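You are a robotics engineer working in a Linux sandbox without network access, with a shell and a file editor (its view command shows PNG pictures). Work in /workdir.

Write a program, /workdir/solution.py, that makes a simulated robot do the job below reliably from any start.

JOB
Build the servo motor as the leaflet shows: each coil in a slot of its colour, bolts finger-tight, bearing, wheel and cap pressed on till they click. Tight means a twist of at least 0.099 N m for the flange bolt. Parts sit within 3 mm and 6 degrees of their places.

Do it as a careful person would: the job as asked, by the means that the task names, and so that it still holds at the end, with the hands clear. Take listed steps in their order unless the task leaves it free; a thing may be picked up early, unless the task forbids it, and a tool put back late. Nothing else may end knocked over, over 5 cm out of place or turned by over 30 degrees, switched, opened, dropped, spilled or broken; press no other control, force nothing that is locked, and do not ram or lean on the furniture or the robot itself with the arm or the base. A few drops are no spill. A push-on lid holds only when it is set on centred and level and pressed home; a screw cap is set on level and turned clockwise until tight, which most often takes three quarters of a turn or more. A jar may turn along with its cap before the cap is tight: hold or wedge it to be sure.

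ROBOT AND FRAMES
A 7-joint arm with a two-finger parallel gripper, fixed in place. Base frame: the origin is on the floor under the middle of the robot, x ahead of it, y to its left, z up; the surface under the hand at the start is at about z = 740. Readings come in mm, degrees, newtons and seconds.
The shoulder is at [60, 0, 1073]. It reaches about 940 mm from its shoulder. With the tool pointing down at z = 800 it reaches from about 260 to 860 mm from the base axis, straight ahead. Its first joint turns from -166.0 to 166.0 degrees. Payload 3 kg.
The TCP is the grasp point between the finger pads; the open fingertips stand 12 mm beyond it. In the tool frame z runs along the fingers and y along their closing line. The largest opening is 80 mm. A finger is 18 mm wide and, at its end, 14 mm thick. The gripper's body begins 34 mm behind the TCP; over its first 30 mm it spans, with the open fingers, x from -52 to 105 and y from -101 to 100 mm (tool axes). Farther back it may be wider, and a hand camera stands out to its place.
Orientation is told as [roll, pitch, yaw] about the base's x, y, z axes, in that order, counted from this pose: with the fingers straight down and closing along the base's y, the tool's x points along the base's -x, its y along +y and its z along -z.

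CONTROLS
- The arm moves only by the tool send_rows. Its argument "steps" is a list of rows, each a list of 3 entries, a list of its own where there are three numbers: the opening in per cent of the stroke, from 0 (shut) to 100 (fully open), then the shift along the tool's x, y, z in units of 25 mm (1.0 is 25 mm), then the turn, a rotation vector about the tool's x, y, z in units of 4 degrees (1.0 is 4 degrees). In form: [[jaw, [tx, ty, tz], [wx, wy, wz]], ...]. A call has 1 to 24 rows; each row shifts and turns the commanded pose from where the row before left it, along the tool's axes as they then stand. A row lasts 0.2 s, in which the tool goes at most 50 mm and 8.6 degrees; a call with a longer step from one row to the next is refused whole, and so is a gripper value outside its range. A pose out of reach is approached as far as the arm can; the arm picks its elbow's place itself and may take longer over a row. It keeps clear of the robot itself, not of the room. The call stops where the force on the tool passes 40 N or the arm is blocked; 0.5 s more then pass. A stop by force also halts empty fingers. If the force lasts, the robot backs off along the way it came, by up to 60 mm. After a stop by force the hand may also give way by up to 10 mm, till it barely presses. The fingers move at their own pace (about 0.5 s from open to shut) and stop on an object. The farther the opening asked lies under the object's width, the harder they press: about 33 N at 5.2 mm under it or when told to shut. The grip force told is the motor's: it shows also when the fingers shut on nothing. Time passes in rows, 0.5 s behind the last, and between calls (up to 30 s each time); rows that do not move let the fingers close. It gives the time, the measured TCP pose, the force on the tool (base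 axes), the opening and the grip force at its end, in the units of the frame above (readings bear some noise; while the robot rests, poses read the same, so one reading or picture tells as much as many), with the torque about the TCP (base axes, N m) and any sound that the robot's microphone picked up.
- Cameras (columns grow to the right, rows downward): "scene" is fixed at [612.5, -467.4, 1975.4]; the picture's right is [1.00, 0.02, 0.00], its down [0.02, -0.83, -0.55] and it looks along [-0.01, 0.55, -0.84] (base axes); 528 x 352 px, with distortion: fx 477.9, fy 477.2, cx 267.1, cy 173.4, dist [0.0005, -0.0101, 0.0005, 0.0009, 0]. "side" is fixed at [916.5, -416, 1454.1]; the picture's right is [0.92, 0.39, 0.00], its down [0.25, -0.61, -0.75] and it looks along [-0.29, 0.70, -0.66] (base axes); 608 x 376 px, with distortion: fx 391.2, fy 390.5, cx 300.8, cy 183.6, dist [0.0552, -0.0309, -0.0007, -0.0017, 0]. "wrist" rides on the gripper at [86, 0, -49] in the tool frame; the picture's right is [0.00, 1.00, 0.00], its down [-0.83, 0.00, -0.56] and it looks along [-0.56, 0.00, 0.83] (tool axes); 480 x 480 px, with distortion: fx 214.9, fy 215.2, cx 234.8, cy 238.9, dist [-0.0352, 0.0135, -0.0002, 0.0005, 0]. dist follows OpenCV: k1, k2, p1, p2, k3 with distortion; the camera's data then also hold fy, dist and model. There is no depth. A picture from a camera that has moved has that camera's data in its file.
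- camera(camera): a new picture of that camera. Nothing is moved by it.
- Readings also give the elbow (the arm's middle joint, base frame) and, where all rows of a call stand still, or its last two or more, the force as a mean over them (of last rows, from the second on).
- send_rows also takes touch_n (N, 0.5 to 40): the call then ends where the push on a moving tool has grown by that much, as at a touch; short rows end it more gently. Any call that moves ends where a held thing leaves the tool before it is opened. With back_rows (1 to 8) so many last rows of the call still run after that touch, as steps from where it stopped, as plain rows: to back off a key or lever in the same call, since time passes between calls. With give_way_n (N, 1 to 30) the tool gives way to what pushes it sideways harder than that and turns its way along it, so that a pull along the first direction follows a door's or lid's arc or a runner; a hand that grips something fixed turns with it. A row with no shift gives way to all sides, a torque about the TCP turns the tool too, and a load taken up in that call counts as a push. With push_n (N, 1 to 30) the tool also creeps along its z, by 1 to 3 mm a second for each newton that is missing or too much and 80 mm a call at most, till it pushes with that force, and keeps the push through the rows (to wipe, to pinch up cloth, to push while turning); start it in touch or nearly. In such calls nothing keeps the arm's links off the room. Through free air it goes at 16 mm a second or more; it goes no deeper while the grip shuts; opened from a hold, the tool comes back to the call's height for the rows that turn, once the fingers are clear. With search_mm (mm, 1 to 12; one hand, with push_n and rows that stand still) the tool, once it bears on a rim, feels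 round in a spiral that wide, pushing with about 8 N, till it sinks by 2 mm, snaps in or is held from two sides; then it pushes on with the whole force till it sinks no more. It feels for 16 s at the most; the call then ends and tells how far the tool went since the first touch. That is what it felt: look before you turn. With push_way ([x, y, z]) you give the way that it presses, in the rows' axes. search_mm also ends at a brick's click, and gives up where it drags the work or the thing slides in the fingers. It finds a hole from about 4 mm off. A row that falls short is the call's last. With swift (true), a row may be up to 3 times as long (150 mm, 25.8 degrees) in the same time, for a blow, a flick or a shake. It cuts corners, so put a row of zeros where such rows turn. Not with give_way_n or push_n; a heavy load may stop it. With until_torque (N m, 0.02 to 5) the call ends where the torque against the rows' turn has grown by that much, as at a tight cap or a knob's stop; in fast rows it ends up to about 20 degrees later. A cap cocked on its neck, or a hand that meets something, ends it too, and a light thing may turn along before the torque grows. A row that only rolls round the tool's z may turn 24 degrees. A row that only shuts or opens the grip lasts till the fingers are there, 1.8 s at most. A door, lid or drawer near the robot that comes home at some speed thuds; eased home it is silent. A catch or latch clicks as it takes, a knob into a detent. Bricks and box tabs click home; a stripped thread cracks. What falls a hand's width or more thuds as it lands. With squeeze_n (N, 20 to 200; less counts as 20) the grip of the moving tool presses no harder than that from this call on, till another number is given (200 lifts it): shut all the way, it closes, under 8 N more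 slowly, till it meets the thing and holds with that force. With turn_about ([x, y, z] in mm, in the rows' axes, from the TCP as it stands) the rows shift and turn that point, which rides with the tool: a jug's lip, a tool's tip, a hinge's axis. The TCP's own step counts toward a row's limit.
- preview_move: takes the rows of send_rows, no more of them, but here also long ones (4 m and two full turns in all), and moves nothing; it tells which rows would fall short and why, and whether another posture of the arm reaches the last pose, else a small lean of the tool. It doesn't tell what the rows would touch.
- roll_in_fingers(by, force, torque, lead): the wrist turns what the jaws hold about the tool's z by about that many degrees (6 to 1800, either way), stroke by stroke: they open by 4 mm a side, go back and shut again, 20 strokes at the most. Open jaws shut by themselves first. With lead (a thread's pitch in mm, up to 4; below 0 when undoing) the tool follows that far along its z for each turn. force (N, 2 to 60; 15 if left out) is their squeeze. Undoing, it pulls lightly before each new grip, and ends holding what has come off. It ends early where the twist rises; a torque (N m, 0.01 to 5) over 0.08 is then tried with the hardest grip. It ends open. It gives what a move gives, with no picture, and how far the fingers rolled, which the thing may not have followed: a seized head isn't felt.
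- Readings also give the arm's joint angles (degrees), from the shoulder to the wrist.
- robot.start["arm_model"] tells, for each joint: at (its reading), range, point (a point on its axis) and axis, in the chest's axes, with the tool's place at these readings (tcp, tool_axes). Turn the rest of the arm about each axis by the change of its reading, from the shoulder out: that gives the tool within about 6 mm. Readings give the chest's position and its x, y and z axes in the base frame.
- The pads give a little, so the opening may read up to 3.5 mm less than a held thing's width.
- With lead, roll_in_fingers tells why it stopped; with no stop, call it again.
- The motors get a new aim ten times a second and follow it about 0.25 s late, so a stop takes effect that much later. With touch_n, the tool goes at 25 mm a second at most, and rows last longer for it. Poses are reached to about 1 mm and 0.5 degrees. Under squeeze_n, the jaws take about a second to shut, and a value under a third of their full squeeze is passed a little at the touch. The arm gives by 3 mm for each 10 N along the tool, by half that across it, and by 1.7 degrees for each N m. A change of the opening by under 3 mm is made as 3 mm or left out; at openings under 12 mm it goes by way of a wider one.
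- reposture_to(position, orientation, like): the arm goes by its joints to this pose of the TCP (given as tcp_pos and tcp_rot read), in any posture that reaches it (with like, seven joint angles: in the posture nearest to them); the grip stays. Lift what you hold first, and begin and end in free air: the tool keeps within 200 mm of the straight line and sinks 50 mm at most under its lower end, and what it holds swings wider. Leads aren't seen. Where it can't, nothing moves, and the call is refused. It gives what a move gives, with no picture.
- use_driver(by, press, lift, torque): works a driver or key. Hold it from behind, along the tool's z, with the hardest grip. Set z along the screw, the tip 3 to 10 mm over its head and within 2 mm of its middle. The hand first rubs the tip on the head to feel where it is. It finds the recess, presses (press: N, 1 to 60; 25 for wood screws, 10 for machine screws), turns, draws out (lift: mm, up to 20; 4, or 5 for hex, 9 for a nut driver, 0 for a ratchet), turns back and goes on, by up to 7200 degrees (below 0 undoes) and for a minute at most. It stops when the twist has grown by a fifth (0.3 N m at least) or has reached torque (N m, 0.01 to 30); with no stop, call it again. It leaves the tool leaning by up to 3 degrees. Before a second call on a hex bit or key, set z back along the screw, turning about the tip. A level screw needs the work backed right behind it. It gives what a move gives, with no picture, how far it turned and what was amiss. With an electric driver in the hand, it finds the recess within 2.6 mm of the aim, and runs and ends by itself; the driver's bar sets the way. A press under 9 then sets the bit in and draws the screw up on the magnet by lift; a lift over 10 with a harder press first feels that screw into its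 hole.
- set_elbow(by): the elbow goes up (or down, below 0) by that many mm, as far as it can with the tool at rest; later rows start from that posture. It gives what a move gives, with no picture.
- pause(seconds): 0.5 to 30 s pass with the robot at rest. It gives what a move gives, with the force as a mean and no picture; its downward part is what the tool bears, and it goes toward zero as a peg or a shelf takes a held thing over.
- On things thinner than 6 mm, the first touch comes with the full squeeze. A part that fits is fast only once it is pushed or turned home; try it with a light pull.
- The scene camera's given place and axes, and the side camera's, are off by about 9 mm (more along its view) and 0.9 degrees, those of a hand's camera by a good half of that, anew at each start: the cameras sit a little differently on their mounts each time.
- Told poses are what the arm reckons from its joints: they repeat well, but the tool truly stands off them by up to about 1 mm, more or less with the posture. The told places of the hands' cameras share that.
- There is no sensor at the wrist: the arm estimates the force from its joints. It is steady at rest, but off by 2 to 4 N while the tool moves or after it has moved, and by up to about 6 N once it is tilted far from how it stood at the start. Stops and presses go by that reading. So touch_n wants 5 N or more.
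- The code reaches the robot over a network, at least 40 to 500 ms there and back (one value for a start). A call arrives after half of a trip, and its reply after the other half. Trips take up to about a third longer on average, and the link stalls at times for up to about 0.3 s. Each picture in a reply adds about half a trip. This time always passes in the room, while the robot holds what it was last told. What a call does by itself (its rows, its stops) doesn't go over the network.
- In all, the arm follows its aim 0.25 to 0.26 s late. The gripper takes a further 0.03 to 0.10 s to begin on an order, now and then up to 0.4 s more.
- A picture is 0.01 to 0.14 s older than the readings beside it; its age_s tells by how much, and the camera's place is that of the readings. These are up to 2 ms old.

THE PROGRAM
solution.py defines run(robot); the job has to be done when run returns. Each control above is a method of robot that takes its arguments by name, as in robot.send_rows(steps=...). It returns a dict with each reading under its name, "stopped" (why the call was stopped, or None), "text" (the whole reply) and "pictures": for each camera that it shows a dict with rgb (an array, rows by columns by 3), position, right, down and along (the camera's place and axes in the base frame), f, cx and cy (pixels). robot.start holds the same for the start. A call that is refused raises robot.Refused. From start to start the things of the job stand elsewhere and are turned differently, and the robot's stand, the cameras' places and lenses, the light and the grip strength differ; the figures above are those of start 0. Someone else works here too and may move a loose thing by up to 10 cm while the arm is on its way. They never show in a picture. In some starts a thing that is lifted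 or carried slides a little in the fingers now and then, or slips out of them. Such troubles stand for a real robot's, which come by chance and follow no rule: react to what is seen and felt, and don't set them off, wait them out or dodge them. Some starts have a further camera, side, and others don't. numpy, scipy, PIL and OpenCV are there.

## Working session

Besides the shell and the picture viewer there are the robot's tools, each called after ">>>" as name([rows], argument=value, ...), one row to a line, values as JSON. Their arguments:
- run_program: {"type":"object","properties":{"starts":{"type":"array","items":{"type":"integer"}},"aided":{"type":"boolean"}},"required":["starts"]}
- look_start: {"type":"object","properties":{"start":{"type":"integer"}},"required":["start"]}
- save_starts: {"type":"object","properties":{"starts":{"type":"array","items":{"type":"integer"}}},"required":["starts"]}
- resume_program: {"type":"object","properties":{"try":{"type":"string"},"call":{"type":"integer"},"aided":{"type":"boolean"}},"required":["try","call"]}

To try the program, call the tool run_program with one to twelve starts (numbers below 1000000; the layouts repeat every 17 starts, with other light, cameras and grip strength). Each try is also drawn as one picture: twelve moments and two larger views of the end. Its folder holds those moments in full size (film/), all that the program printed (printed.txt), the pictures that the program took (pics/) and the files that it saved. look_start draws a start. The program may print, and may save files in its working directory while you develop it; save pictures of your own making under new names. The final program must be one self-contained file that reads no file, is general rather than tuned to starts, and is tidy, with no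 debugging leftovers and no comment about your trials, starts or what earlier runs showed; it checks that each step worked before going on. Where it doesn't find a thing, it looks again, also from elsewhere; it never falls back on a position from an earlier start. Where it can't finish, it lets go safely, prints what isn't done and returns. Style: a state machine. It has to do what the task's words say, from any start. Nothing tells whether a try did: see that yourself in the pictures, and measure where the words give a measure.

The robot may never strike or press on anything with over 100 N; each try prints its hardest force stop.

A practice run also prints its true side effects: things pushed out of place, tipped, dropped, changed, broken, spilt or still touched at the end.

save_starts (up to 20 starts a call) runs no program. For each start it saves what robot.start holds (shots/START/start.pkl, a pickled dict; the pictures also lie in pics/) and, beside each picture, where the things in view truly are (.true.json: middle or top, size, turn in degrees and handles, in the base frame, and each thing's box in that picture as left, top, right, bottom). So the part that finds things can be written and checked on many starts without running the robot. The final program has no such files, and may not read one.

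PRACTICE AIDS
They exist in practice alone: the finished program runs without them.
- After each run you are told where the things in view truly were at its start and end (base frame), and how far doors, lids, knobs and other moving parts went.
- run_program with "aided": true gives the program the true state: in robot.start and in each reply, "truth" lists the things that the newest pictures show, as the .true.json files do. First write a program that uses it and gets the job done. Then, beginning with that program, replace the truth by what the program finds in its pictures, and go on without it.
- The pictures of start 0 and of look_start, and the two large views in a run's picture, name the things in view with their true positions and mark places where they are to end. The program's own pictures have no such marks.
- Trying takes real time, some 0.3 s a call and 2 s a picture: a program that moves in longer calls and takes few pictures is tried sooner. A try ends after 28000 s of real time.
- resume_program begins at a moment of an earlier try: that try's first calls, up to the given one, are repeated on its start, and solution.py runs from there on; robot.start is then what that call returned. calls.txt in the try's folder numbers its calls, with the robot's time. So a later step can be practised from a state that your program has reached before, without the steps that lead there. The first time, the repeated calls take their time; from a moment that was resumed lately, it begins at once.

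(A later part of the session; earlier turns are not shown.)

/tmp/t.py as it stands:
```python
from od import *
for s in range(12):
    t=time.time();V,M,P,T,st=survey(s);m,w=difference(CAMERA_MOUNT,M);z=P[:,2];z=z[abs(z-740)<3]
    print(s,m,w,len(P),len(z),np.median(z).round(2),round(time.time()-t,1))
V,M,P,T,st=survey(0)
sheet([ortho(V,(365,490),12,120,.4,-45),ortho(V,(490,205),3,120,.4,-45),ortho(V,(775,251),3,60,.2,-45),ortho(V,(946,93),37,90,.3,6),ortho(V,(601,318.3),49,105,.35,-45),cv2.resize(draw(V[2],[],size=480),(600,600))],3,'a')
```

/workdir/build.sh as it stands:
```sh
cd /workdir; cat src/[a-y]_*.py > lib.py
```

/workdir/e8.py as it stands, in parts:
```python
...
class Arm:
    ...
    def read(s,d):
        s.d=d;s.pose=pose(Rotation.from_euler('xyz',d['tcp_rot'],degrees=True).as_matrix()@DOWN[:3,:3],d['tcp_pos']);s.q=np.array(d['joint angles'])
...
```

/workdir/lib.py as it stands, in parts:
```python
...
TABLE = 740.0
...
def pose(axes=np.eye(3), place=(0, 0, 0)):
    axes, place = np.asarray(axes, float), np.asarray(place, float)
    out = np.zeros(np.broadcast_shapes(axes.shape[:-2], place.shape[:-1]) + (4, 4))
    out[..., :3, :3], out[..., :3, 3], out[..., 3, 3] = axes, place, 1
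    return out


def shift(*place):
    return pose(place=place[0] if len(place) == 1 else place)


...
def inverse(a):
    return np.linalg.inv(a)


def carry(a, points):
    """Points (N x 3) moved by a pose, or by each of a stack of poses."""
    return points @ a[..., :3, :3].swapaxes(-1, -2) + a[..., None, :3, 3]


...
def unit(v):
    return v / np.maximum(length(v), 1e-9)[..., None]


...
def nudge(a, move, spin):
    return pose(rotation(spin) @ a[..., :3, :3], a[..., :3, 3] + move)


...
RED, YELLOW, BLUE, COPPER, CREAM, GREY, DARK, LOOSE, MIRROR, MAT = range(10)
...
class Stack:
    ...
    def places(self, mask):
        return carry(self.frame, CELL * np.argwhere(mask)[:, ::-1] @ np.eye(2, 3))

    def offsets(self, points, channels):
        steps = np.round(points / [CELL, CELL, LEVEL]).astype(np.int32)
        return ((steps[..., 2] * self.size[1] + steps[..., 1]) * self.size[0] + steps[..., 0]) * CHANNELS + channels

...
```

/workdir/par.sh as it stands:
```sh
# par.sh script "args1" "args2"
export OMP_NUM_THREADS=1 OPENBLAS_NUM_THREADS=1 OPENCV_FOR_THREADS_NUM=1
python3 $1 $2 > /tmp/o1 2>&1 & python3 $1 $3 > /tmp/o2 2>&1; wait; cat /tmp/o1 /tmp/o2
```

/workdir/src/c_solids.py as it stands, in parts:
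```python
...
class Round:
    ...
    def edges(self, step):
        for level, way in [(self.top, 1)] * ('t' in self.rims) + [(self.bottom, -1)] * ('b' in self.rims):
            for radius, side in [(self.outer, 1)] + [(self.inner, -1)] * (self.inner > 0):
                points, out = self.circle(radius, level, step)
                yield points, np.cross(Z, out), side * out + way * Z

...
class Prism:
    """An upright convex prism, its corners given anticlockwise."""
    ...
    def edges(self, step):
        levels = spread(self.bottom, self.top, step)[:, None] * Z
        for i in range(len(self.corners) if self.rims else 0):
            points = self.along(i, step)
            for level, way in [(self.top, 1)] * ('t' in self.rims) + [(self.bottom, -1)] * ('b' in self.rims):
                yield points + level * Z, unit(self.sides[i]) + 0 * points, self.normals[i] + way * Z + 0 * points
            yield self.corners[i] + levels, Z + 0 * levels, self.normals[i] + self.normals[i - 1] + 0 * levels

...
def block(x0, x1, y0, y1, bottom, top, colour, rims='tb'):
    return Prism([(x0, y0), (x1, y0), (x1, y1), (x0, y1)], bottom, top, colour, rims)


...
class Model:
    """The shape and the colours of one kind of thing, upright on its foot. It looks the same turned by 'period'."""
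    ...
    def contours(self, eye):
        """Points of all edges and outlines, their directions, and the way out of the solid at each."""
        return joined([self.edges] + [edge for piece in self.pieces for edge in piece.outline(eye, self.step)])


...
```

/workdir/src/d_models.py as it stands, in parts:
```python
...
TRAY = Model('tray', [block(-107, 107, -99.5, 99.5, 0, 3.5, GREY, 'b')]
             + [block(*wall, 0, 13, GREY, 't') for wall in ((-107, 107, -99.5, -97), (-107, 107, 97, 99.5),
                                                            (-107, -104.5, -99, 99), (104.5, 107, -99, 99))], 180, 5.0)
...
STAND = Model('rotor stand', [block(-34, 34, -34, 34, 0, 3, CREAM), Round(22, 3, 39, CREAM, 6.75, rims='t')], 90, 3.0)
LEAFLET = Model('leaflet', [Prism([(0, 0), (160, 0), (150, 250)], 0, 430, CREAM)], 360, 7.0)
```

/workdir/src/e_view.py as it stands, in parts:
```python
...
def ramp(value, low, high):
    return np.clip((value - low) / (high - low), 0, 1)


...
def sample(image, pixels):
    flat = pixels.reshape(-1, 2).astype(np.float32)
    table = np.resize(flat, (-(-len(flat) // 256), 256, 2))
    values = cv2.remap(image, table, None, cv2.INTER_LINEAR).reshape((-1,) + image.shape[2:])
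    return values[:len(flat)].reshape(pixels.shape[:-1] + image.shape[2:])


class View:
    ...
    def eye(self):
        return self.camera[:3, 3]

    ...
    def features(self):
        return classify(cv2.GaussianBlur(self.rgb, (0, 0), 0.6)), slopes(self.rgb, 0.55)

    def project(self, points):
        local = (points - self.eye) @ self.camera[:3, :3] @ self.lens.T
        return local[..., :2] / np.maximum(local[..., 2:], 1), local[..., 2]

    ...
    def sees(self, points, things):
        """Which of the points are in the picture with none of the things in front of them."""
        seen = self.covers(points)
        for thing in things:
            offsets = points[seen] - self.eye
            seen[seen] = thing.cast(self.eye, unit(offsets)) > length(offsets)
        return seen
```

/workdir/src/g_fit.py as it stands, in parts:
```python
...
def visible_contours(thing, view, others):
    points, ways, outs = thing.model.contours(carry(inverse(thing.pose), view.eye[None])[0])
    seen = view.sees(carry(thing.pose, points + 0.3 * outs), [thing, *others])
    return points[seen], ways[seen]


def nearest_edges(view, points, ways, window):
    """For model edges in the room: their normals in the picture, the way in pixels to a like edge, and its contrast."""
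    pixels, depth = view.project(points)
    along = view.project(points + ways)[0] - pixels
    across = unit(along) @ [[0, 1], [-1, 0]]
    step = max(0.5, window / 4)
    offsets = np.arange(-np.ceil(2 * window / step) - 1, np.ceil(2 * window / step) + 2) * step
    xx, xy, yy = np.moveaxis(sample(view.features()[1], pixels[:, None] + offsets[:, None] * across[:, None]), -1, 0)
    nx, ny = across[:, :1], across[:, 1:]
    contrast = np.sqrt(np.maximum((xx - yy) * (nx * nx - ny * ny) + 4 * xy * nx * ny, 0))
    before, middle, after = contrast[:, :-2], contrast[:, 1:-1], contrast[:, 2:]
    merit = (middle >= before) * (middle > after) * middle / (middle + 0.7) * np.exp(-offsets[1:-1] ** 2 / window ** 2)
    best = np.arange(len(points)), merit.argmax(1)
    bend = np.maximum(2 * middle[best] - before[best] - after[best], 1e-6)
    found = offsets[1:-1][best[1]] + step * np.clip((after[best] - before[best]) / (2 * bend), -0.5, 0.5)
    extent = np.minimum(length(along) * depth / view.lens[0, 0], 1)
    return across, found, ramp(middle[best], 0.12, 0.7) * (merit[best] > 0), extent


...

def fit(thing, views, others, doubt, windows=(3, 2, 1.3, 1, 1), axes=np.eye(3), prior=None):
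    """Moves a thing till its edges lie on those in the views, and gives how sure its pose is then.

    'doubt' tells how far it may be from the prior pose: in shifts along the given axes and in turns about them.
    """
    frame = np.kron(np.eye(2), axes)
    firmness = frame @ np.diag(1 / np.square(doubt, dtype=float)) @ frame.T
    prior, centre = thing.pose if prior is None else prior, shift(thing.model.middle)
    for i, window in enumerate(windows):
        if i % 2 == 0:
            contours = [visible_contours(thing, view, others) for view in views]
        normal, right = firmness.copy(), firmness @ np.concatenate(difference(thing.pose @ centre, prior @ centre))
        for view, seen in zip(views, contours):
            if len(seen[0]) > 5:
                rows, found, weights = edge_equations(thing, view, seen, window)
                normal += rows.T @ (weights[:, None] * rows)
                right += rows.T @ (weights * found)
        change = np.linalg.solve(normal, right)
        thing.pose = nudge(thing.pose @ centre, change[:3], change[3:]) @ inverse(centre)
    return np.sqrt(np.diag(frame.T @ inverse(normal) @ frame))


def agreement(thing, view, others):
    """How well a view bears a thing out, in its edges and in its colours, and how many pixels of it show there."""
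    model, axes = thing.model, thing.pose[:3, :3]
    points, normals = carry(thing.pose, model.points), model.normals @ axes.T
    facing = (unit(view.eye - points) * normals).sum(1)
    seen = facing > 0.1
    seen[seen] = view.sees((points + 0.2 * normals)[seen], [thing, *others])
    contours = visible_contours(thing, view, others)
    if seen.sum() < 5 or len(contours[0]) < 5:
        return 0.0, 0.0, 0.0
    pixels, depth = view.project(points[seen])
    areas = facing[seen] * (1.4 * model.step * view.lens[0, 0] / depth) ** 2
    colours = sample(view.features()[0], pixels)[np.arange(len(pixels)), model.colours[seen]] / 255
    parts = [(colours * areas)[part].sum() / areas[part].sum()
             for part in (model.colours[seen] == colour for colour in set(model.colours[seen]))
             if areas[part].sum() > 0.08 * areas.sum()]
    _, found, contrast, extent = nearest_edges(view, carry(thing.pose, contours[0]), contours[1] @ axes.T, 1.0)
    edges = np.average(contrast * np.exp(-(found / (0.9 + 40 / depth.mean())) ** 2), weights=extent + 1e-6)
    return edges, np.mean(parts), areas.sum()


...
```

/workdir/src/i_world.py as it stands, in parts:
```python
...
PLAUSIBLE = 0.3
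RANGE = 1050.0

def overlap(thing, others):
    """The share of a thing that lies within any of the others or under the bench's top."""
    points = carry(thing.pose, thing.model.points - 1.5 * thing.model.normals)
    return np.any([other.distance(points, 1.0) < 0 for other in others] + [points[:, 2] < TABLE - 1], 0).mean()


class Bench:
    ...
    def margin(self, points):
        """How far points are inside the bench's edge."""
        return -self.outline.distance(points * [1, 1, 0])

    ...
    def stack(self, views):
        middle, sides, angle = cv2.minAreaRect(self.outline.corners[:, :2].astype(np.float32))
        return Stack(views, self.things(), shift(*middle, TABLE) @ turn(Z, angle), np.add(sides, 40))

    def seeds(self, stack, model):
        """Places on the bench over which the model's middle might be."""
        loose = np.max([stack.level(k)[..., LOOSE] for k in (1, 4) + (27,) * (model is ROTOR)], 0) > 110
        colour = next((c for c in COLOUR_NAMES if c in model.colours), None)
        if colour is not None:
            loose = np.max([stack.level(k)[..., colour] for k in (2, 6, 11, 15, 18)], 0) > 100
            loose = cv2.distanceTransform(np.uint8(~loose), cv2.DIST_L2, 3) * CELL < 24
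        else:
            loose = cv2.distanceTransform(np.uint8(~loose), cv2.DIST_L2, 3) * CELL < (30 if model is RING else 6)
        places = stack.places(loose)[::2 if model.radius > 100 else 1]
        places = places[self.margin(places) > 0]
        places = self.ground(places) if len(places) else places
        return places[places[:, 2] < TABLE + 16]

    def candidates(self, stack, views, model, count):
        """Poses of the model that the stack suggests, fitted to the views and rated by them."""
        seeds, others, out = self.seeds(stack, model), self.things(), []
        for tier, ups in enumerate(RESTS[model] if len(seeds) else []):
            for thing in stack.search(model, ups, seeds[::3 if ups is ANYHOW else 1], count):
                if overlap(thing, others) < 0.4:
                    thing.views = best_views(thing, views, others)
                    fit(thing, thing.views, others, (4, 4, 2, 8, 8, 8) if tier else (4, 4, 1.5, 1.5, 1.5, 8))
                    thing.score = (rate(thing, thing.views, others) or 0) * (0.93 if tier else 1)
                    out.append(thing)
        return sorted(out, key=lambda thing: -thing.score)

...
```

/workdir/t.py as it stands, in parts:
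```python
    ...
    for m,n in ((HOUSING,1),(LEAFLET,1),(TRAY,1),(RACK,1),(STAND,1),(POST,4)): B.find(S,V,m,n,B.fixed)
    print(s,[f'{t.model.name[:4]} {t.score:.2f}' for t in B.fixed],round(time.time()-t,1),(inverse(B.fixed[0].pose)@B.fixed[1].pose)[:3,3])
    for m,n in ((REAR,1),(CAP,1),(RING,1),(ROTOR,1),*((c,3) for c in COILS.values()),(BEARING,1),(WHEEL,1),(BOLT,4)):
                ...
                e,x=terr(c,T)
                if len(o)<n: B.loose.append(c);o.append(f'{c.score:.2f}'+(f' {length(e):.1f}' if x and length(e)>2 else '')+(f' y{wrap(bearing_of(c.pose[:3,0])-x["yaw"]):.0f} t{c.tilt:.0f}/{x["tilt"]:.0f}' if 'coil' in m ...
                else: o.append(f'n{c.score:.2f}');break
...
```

View /workdir/v/a.png

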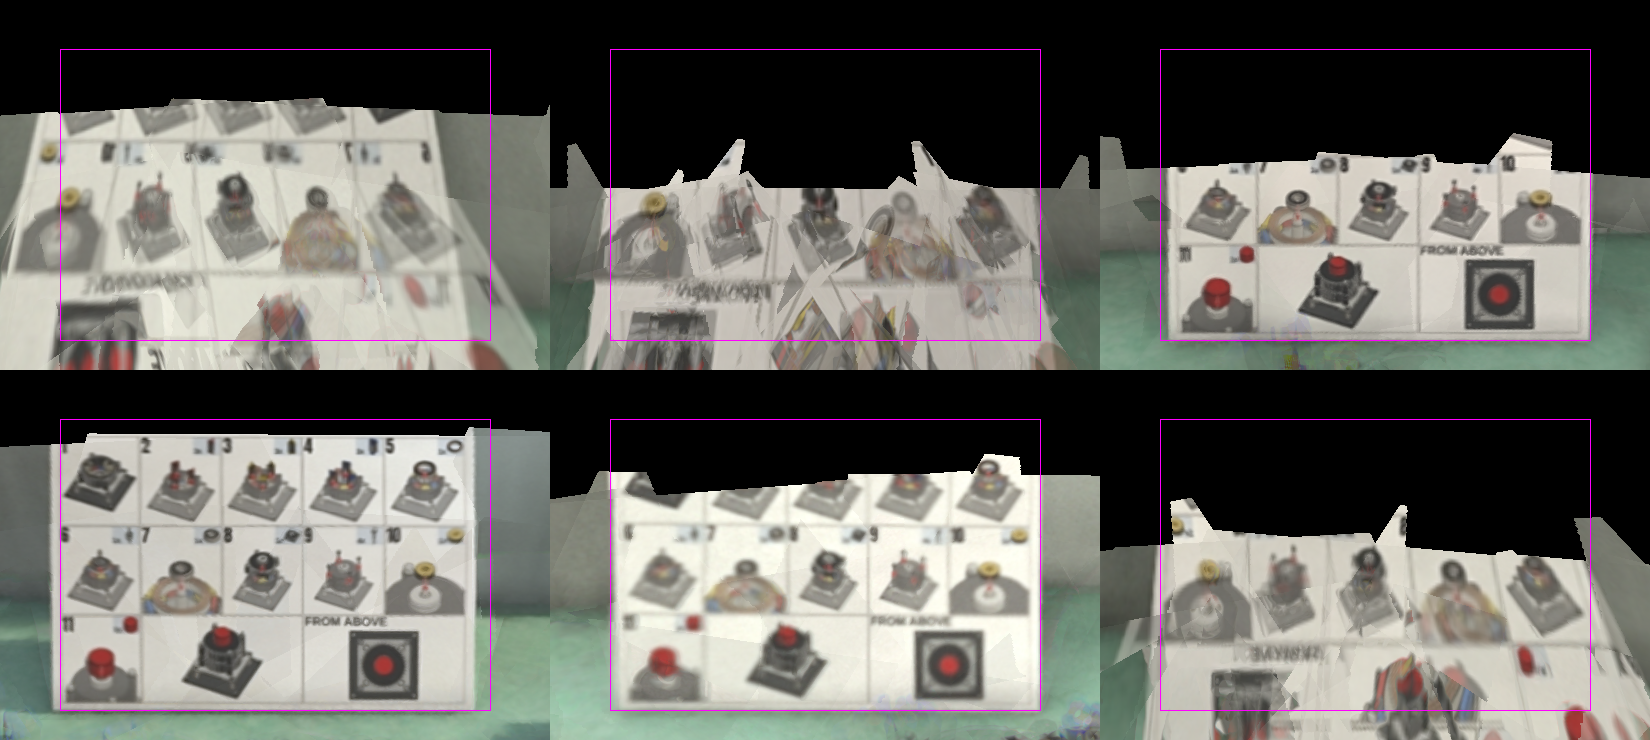

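```bash
cd /workdir/src && python3 - <<'E'
s=open('d_models.py').read()
a=s.index("LEAFLET =")
s=s[:a]+'''LEAFLET = Model('leaflet', [Prism([(0, 0), (1, 0), (156, 270), (155, 270)], 0, 420, CREAM),
                            Prism([(4, 0), (200, 0), (158, 268)], 0, 420, MIRROR, rims='')], 360, 7.0)
'''
s=s.replace("block(*wall, 0, 13,","block(*wall, 0, 11.5,")
open('d_models.py','w').write(s)
s=open('i_world.py').read()
s=s.replace("[points[:, 2] < TABLE - 1]","[points[:, 2] < TABLE - 3]")
s=s.replace("places = places[self.margin(places) > 0]","places = places[self.margin(places) > (-150 if model is LEAFLET else 0)]")
s=s.replace("np.add(sides, 40))","np.add(sides, 80))")
s=s.replace("RANGE = 1050.0","RANGE = 1080.0")
s=s.replace("(4, 4, 2, 8, 8, 8) if tier else (4, 4, 1.5, 1.5, 1.5, 8))","(4, 4, 2, 8, 8, 8) if tier else (4, 4, 1.5, 1.5, 1.5, 8))")
open('i_world.py','w').write(s)
E
cd /workdir; sh build.sh; sed -i 's/,(inverse(B.fixed\[0\].pose)@B.fixed\[1\].pose)\[:3,3\])/,(inverse(B.fixed[0].pose)@shift(B.fixed[1].middle))[:3,3].round(),B.fixed[1].pose[2,:3])/' t.py; sh par.sh t.py "0 2 4" "6 8 11"
```

```text
0 ['hous 0.65', 'leaf 0.49', 'tray 0.56', 'rack 0.69', 'roto 0.78', 'rack 0.85', 'rack 0.83', 'rack 0.82', 'rack 0.73'] 13.3 [354.  18. 131.] [-0.04  1.    0.  ]
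  rear 0.53|n0.04 (3s)  cap 0.55|n0.00 (2s)  busb 0.72|n0.17 (2s)  roto 0.62|n0.20 (3s)  red  0.49|0.42 2.4|0.41 2.2|n0.22 (5s)  yell 0.49|0.49|0.47|n0.22 (4s)  blue 0.50|0.42|0.38|n0.02 (5s)  bear 0.51 698.2|n0.35 (6s)  whee 0.81|n0.55 (2s)  bolt 0.45 388.9|0.40 344.6|0.39 130.5|0.37|n0.36 (5s)671
2 ['hous 0.64', 'leaf 0.63', 'tray 0.56', 'rack 0.45', 'roto 0.60', 'rack 0.71', 'rack 0.67', 'rack 0.62', 'rack 0.50'] 13.9 [  40. -343.  132.] [-0.06  1.    0.01]
  rear 0.38|n0.03 (4s)  cap 0.58|n0.02 (3s)  busb 0.75|n0.14 (2s)  roto 0.54|n0.09 (3s)  red  0.58|0.47|0.38 2.4|n0.25 (5s)  yell 0.52|0.44 2.7|0.33 2.1 y-1 t5/0 (6s)  blue 0.50|0.37|0.37|n0.02 (5s)  bear 0.67|n0.40 (6s)  whee 0.75 (1s)  bolt 0.39|0.39|0.38 184.1|0.38 417.3|n0.37 (4s)865
4 ['hous 0.68', 'leaf 0.79', 'tray 0.52', 'rack 0.68', 'roto 0.73', 'rack 0.83', 'rack 0.80', 'rack 0.79', 'rack 0.79'] 15.4 [   5. -322.  139.] [-0.  1. -0.]
  rear 0.60|n0.12 (5s)  cap 0.63|n0.05 (3s)  busb 0.75|n0.22 (2s)  roto 0.35|n0.17 (3s)  red  0.56|0.55|0.53|n0.10 (6s)  yell 0.58 2.0|0.50|0.47|n0.10 (6s)  blue 0.42|0.35 2.3 y-0 t3/0|0.04 60.1 y68 t147/0|n0.01 (4s)  bear 0.65|n0.22 (5s)  whee 0.70|n0.24 (1s)  bolt 0.46|0.45 117.6|0.38|0.36 278.7|n0.31 (7s)903
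6 ['hous 0.60', 'leaf 0.84', 'tray 0.49', 'rack 0.60', 'roto 0.71', 'rack 0.75', 'rack 0.75', 'rack 0.74', 'rack 0.62'] 14.5 [306.  29. 139.] [-0.  1. -0.]
  rear 0.33|n0.06 (6s)  cap 0.53|n0.02 (3s)  busb 0.63|n0.15 (3s)  roto 0.52|n0.14 (4s)  red  0.60|0.54|0.37 y-5 t1/0|n0.06 (5s)  yell 0.29 3.2 y-3 t95/90|0.26 6.5 y-1 t67/55|0.17 5.0 y-21 t8/0|n0.04 (6s)  blue 0.51|0.50|0.09 9.4 y-7 t163/0|n0.04 (5s)  bear 0.57|n0.26 (7s)  whee 0.69|n0.28 (1s)  bolt 0.35|0.33 97.2|0.33|0.30 302.5|n0.28 (4s)717
8 ['hous 0.56', 'leaf 0.78', 'tray 0.44', 'rack 0.78', 'roto 0.75', 'rack 0.78', 'rack 0.78', 'rack 0.78', 'rack 0.76'] 17.4 [ 169. -307.  140.] [ 0.01  1.   -0.01]
  rear 0.36 2.5|n0.05 (5s)  cap 0.54|n0.03 (4s)  busb 0.57|n0.11 (2s)  roto 0.54|n0.15 (3s)  red  0.50|0.45|0.44|n0.07 (6s)  yell 0.47|0.41|0.30|n0.02 (4s)  blue 0.47|0.19 y8 t1/0|0.19 6.3 y1 t171/0|n0.07 (5s)  bear 0.39|n0.20 (6s)  whee 0.78|n0.24 (1s)  bolt 0.41|0.38|0.29|0.26 221.2|n0.25 (4s)886
11 ['hous 0.63', 'leaf 0.71', 'tray 0.50', 'rack 0.62', 'roto 0.68', 'rack 0.81', 'rack 0.80', 'rack 0.79', 'rack 0.74'] 17.6 [   4. -346.  139.] [-0.01  1.   -0.01]
  rear 0.61 2.1|n0.10 (6s)  cap 0.50|n0.03 (4s)  busb 0.75 2.3|n0.48 (3s)  roto 0.52 2.1|n0.24 (4s)  red  0.53 2.4|0.48 2.4|0.40 2.1|n0.14 (4s)  yell 0.41 2.0|0.41|0.40 2.0|n0.05 (4s)  blue 0.44|0.41 2.7|0.39 2.6|n0.21 (4s)  bear 0.54|n0.18 (6s)  whee 0.74 (1s)  bolt 0.50 400.5|0.44|0.38 182.8|0.37|n0.33 (5s)916
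```

```bash
cd /workdir/src && python3 - <<'E'
s=open('g_fit.py').read()
a=s.index("def nearest_edges")
s=s[:a]+'''def visible_faces(thing, view, others):
    """Which of a thing's surface points show in a view, and how many pixels each stands for."""
    model = thing.model
    points, normals = carry(thing.pose, model.points), model.normals @ thing.pose[:3, :3].T
    facing = (unit(view.eye - points) * normals).sum(1)
    seen = np.flatnonzero(facing > 0.1)
    seen = seen[view.sees(points[seen] + 0.2 * normals[seen], [thing, *others])]
    return seen, facing[seen] * (1.4 * model.step * view.lens[0, 0] / view.project(points[seen])[1]) ** 2


def contrast_across(view, pixels, across):
    xx, xy, yy = np.moveaxis(sample(view.features()[1], pixels), -1, 0)
    nx, ny = across[..., 0], across[..., 1]
    return np.sqrt(np.maximum((xx - yy) * (nx * nx - ny * ny) + 4 * xy * nx * ny, 0))


def grope(thing, views, others, doubt, axes=np.eye(3), rounds=5, tries=120):
    """Tries poses at random around a thing's own, ever nearer to the best, for its colours and edges to agree."""
    random, model = np.random.default_rng(0), thing.model
    centre, start, change, width = shift(model.middle), thing.pose, np.zeros(6), np.array(doubt, float)
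    for i in range(rounds):
        if i % 3 == 0:
            probes = []
            for view in views:
                (faces, areas), (edges, ways) = visible_faces(thing, view, others), visible_contours(thing, view, others)
                if len(faces) > 4 and len(edges) > 4:
                    faces, some = random.choice(faces, 60, p=areas / areas.sum()), random.choice(len(edges), 90)
                    ends = view.project(carry(thing.pose, np.stack([edges[some], edges[some] + ways[some]])))[0]
                    probes.append((view, np.r_[model.points[faces], edges[some]], model.colours[faces],
                                   unit(ends[1] - ends[0]) @ [[0, 1], [-1, 0]], np.sqrt(areas.sum())))
            if not probes:
                return
        changes = change + width * random.normal(size=(tries, 6)) * (np.arange(tries) > 0)[:, None]
        poses = nudge(start @ centre, changes[:, :3] @ axes.T, changes[:, 3:] @ axes.T) @ inverse(centre)
        merit = -0.004 * ((changes / doubt) ** 2).sum(1)
        for view, points, colours, across, size in probes:
            pixels = view.project(carry(poses, points))[0]
            column, row = np.clip(pixels[:, :60].round(), 0, np.subtract(view.size, 1)).astype(int).transpose(2, 0, 1)
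            agree = view.features()[0][row, column, colours].mean(1) / 255
            agree += ramp(contrast_across(view, pixels[:, 60:], across), 0.1, 0.8).mean(1)
            merit += agree * size / sum(probe[4] for probe in probes)
        best = np.argsort(merit)[::-1][:tries // 12]
        change = np.average(changes[best], 0, np.arange(len(best), 0, -1) ** 2)
        width = 0.25 * width + 0.7 * changes[best].std(0)
        thing.pose = nudge(start @ centre, axes @ change[:3], axes @ change[3:]) @ inverse(centre)


'''+s[a:]
a=s.index("    xx, xy, yy = np.moveaxis(sample(view.features()[1], pixels[:, None]");b=s.index("    before, middle")
s=s[:a]+"    contrast = contrast_across(view, pixels[:, None] + offsets[:, None] * across[:, None], across[:, None])\n"+s[b:]
a=s.index("    model, axes = thing.model, thing.pose[:3, :3]\n    points, normals");b=s.index("    colours = sample(view")
s=s[:a]+'''    model, axes = thing.model, thing.pose[:3, :3]
    (seen, areas), contours = visible_faces(thing, view, others), visible_contours(thing, view, others)
    if len(seen) < 5 or len(contours[0]) < 5:
        return 0.0, 0.0, 0.0
    pixels, depth = view.project(carry(thing.pose, model.points[seen]))
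'''+s[b:]
s=s.replace("windows=(3, 2, 1.3, 1, 1)","windows=(2, 1.3, 1, 1)")
open('g_fit.py','w').write(s)
s=open('i_world.py').read()
a=s.index("                    fit(thing, thing.views, others, (4");b=s.index("                    thing.score =")
s=s[:a]+'''                    doubt = (3, 3, 2, 10, 10, 10) if tier else (3, 3, 1, 1.5, 1.5, 10)
                    grope(thing, thing.views[:4], others, doubt)
                    fit(thing, thing.views, others, doubt)
'''+s[b:]
open('i_world.py','w').write(s)
s=open('e_view.py').read()
s=s.replace('''        local = (points - self.eye) @ self.camera[:3, :3] @ self.lens.T
''','''        local = (points - self.eye) @ (self.camera[:3, :3] @ self.lens.T)
''')
open('e_view.py','w').write(s)
E
cd /workdir; sh build.sh; sed -i 's/print(s,\[f.{t.model.name\[:4\]} {t.score:.2f}. for t in B.fixed\]/print(s,len(B.fixed),round(min(t.score for t in B.fixed),2)/; s/length(e)>2 /length(e)>2.8 /; s/,B.fixed\[1\].pose\[2,:3\]//' t.py;  sh par.sh t.py "0 2 4" "6 8 11"
```

```text
0 9 0.55 17.9 [346.  23. 139.]
  rear 0.53|n0.07 (6s)  cap 0.57|n0.00 (4s)  busb 0.74 (3s)  roto 0.62|n0.21 (5s)  red  0.49|0.43|0.41|n0.22 (7s)  yell 0.51|0.49|0.29 12.6 y-1 t177/21|n0.22 (9s)  blue 0.50|0.42|0.38|n0.02 (9s)  bear 0.54|n0.19 (7s)  whee 0.82 (1s)  bolt 0.40 384.1|0.38 131.4|0.38 342.9|0.36|n0.34 (6s)673
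2 9 0.45 18.1 [  39. -337.  138.]
  rear 0.61|n0.04 (5s)  cap 0.59|n0.03 (4s)  busb 0.76|n0.27 (2s)  roto 0.55|n0.11 (4s)  red  0.58|0.47|0.42|n0.25 (10s)  yell 0.58|0.52|0.51 (7s)  blue 0.50|0.44|0.43 (5s)  bear 0.67|n0.44 (7s)  whee 0.76 (1s)  bolt 0.40 184.2|0.40|0.39|0.38|n0.38 (7s)867
4 9 0.51 18.8 [   6. -322.  138.]
  rear 0.60|n0.10 (5s)  cap 0.62|n0.05 (3s)  busb 0.75|n0.14 (3s)  roto 0.42|n0.18 (4s)  red  0.56|0.55|0.53|n0.27 (7s)  yell 0.58|0.51|0.47|n0.26 (6s)  blue 0.46|0.42|0.02 23.1 y22 t90/0|n0.01 (6s)  bear 0.65|n0.26 (7s)  whee 0.69|n0.25 (1s)  bolt 0.49|0.38|0.36 278.7|0.33|n0.28 (7s)903
6 9 0.54 22.4 [  30. -305.  139.]
  rear 0.54|n0.09 (7s)  cap 0.54|n0.03 (4s)  busb 0.78 (3s)  roto 0.52|n0.15 (4s)  red  0.60|0.54|0.49|n0.12 (6s)  yell 0.48|0.47|0.38|n0.04 (9s)  blue 0.51|0.51|0.43|n0.03 (8s)  bear 0.57|n0.26 (7s)  whee 0.71 (2s)  bolt 0.33|0.33|0.33|0.33 97.2|n0.30 (7s)716
8 9 0.47 18.3 [ 168. -307.  140.]
  rear 0.51|n0.09 (6s)  cap 0.55|n0.03 (4s)  busb 0.59|n0.06 (3s)  roto 0.54|n0.16 (4s)  red  0.50|0.45|0.44|n0.22 (9s)  yell 0.47|0.41|0.32|n0.05 (7s)  blue 0.46|0.39|0.35|n0.09 (6s)  bear 0.42|n0.20 (7s)  whee 0.78|n0.25 (2s)  bolt 0.40|0.35|0.33 220.2|0.31|n0.23 (8s)887
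11 9 0.52 17.7 [348.   2. 137.]
  rear 0.61|n0.09 (5s)  cap 0.54|n0.04 (4s)  busb 0.75|n0.51 (4s)  roto 0.53|n0.29 (4s)  red  0.53|0.47|0.41|n0.10 (5s)  yell 0.42|0.41|0.41|n0.01 (4s)  blue 0.44|0.42|0.38|n0.23 (4s)  bear 0.54|n0.19 (5s)  whee 0.75 (1s)  bolt 0.48 399.4|0.47 781.3|0.45|0.39 183.1|n0.38 (5s)913
```

```bash
cd /workdir && ls && wc -l src/* && cat build.sh par.sh
```

```text
ba.py
ba2.py
build.sh
dev.py
e1.py
e2.py
e3.py
e4.py
e5.py
e6.py
e7.py
e8.py
lg.sh
lib.py
log.txt
meas.py
od.py
par.sh
pics
runs
shots
solution.py
src
st0.py
start0
t.py
t2.py
v
xlib.py
  106 src/a_base.py
   61 src/b_kin.py
  188 src/c_solids.py
   23 src/d_hand.py
   44 src/d_models.py
  100 src/e_view.py
   45 src/f_calib.py
  135 src/g_fit.py
  118 src/h_search.py
  103 src/i_world.py
  923 total
cd /workdir; cat src/[a-y]_*.py > lib.py
# par.sh script "args1" "args2"
export OMP_NUM_THREADS=1 OPENBLAS_NUM_THREADS=1 OPENCV_FOR_THREADS_NUM=1
python3 $1 $2 > /tmp/o1 2>&1 & python3 $1 $3 > /tmp/o2 2>&1; wait; cat /tmp/o1 /tmp/o2
```

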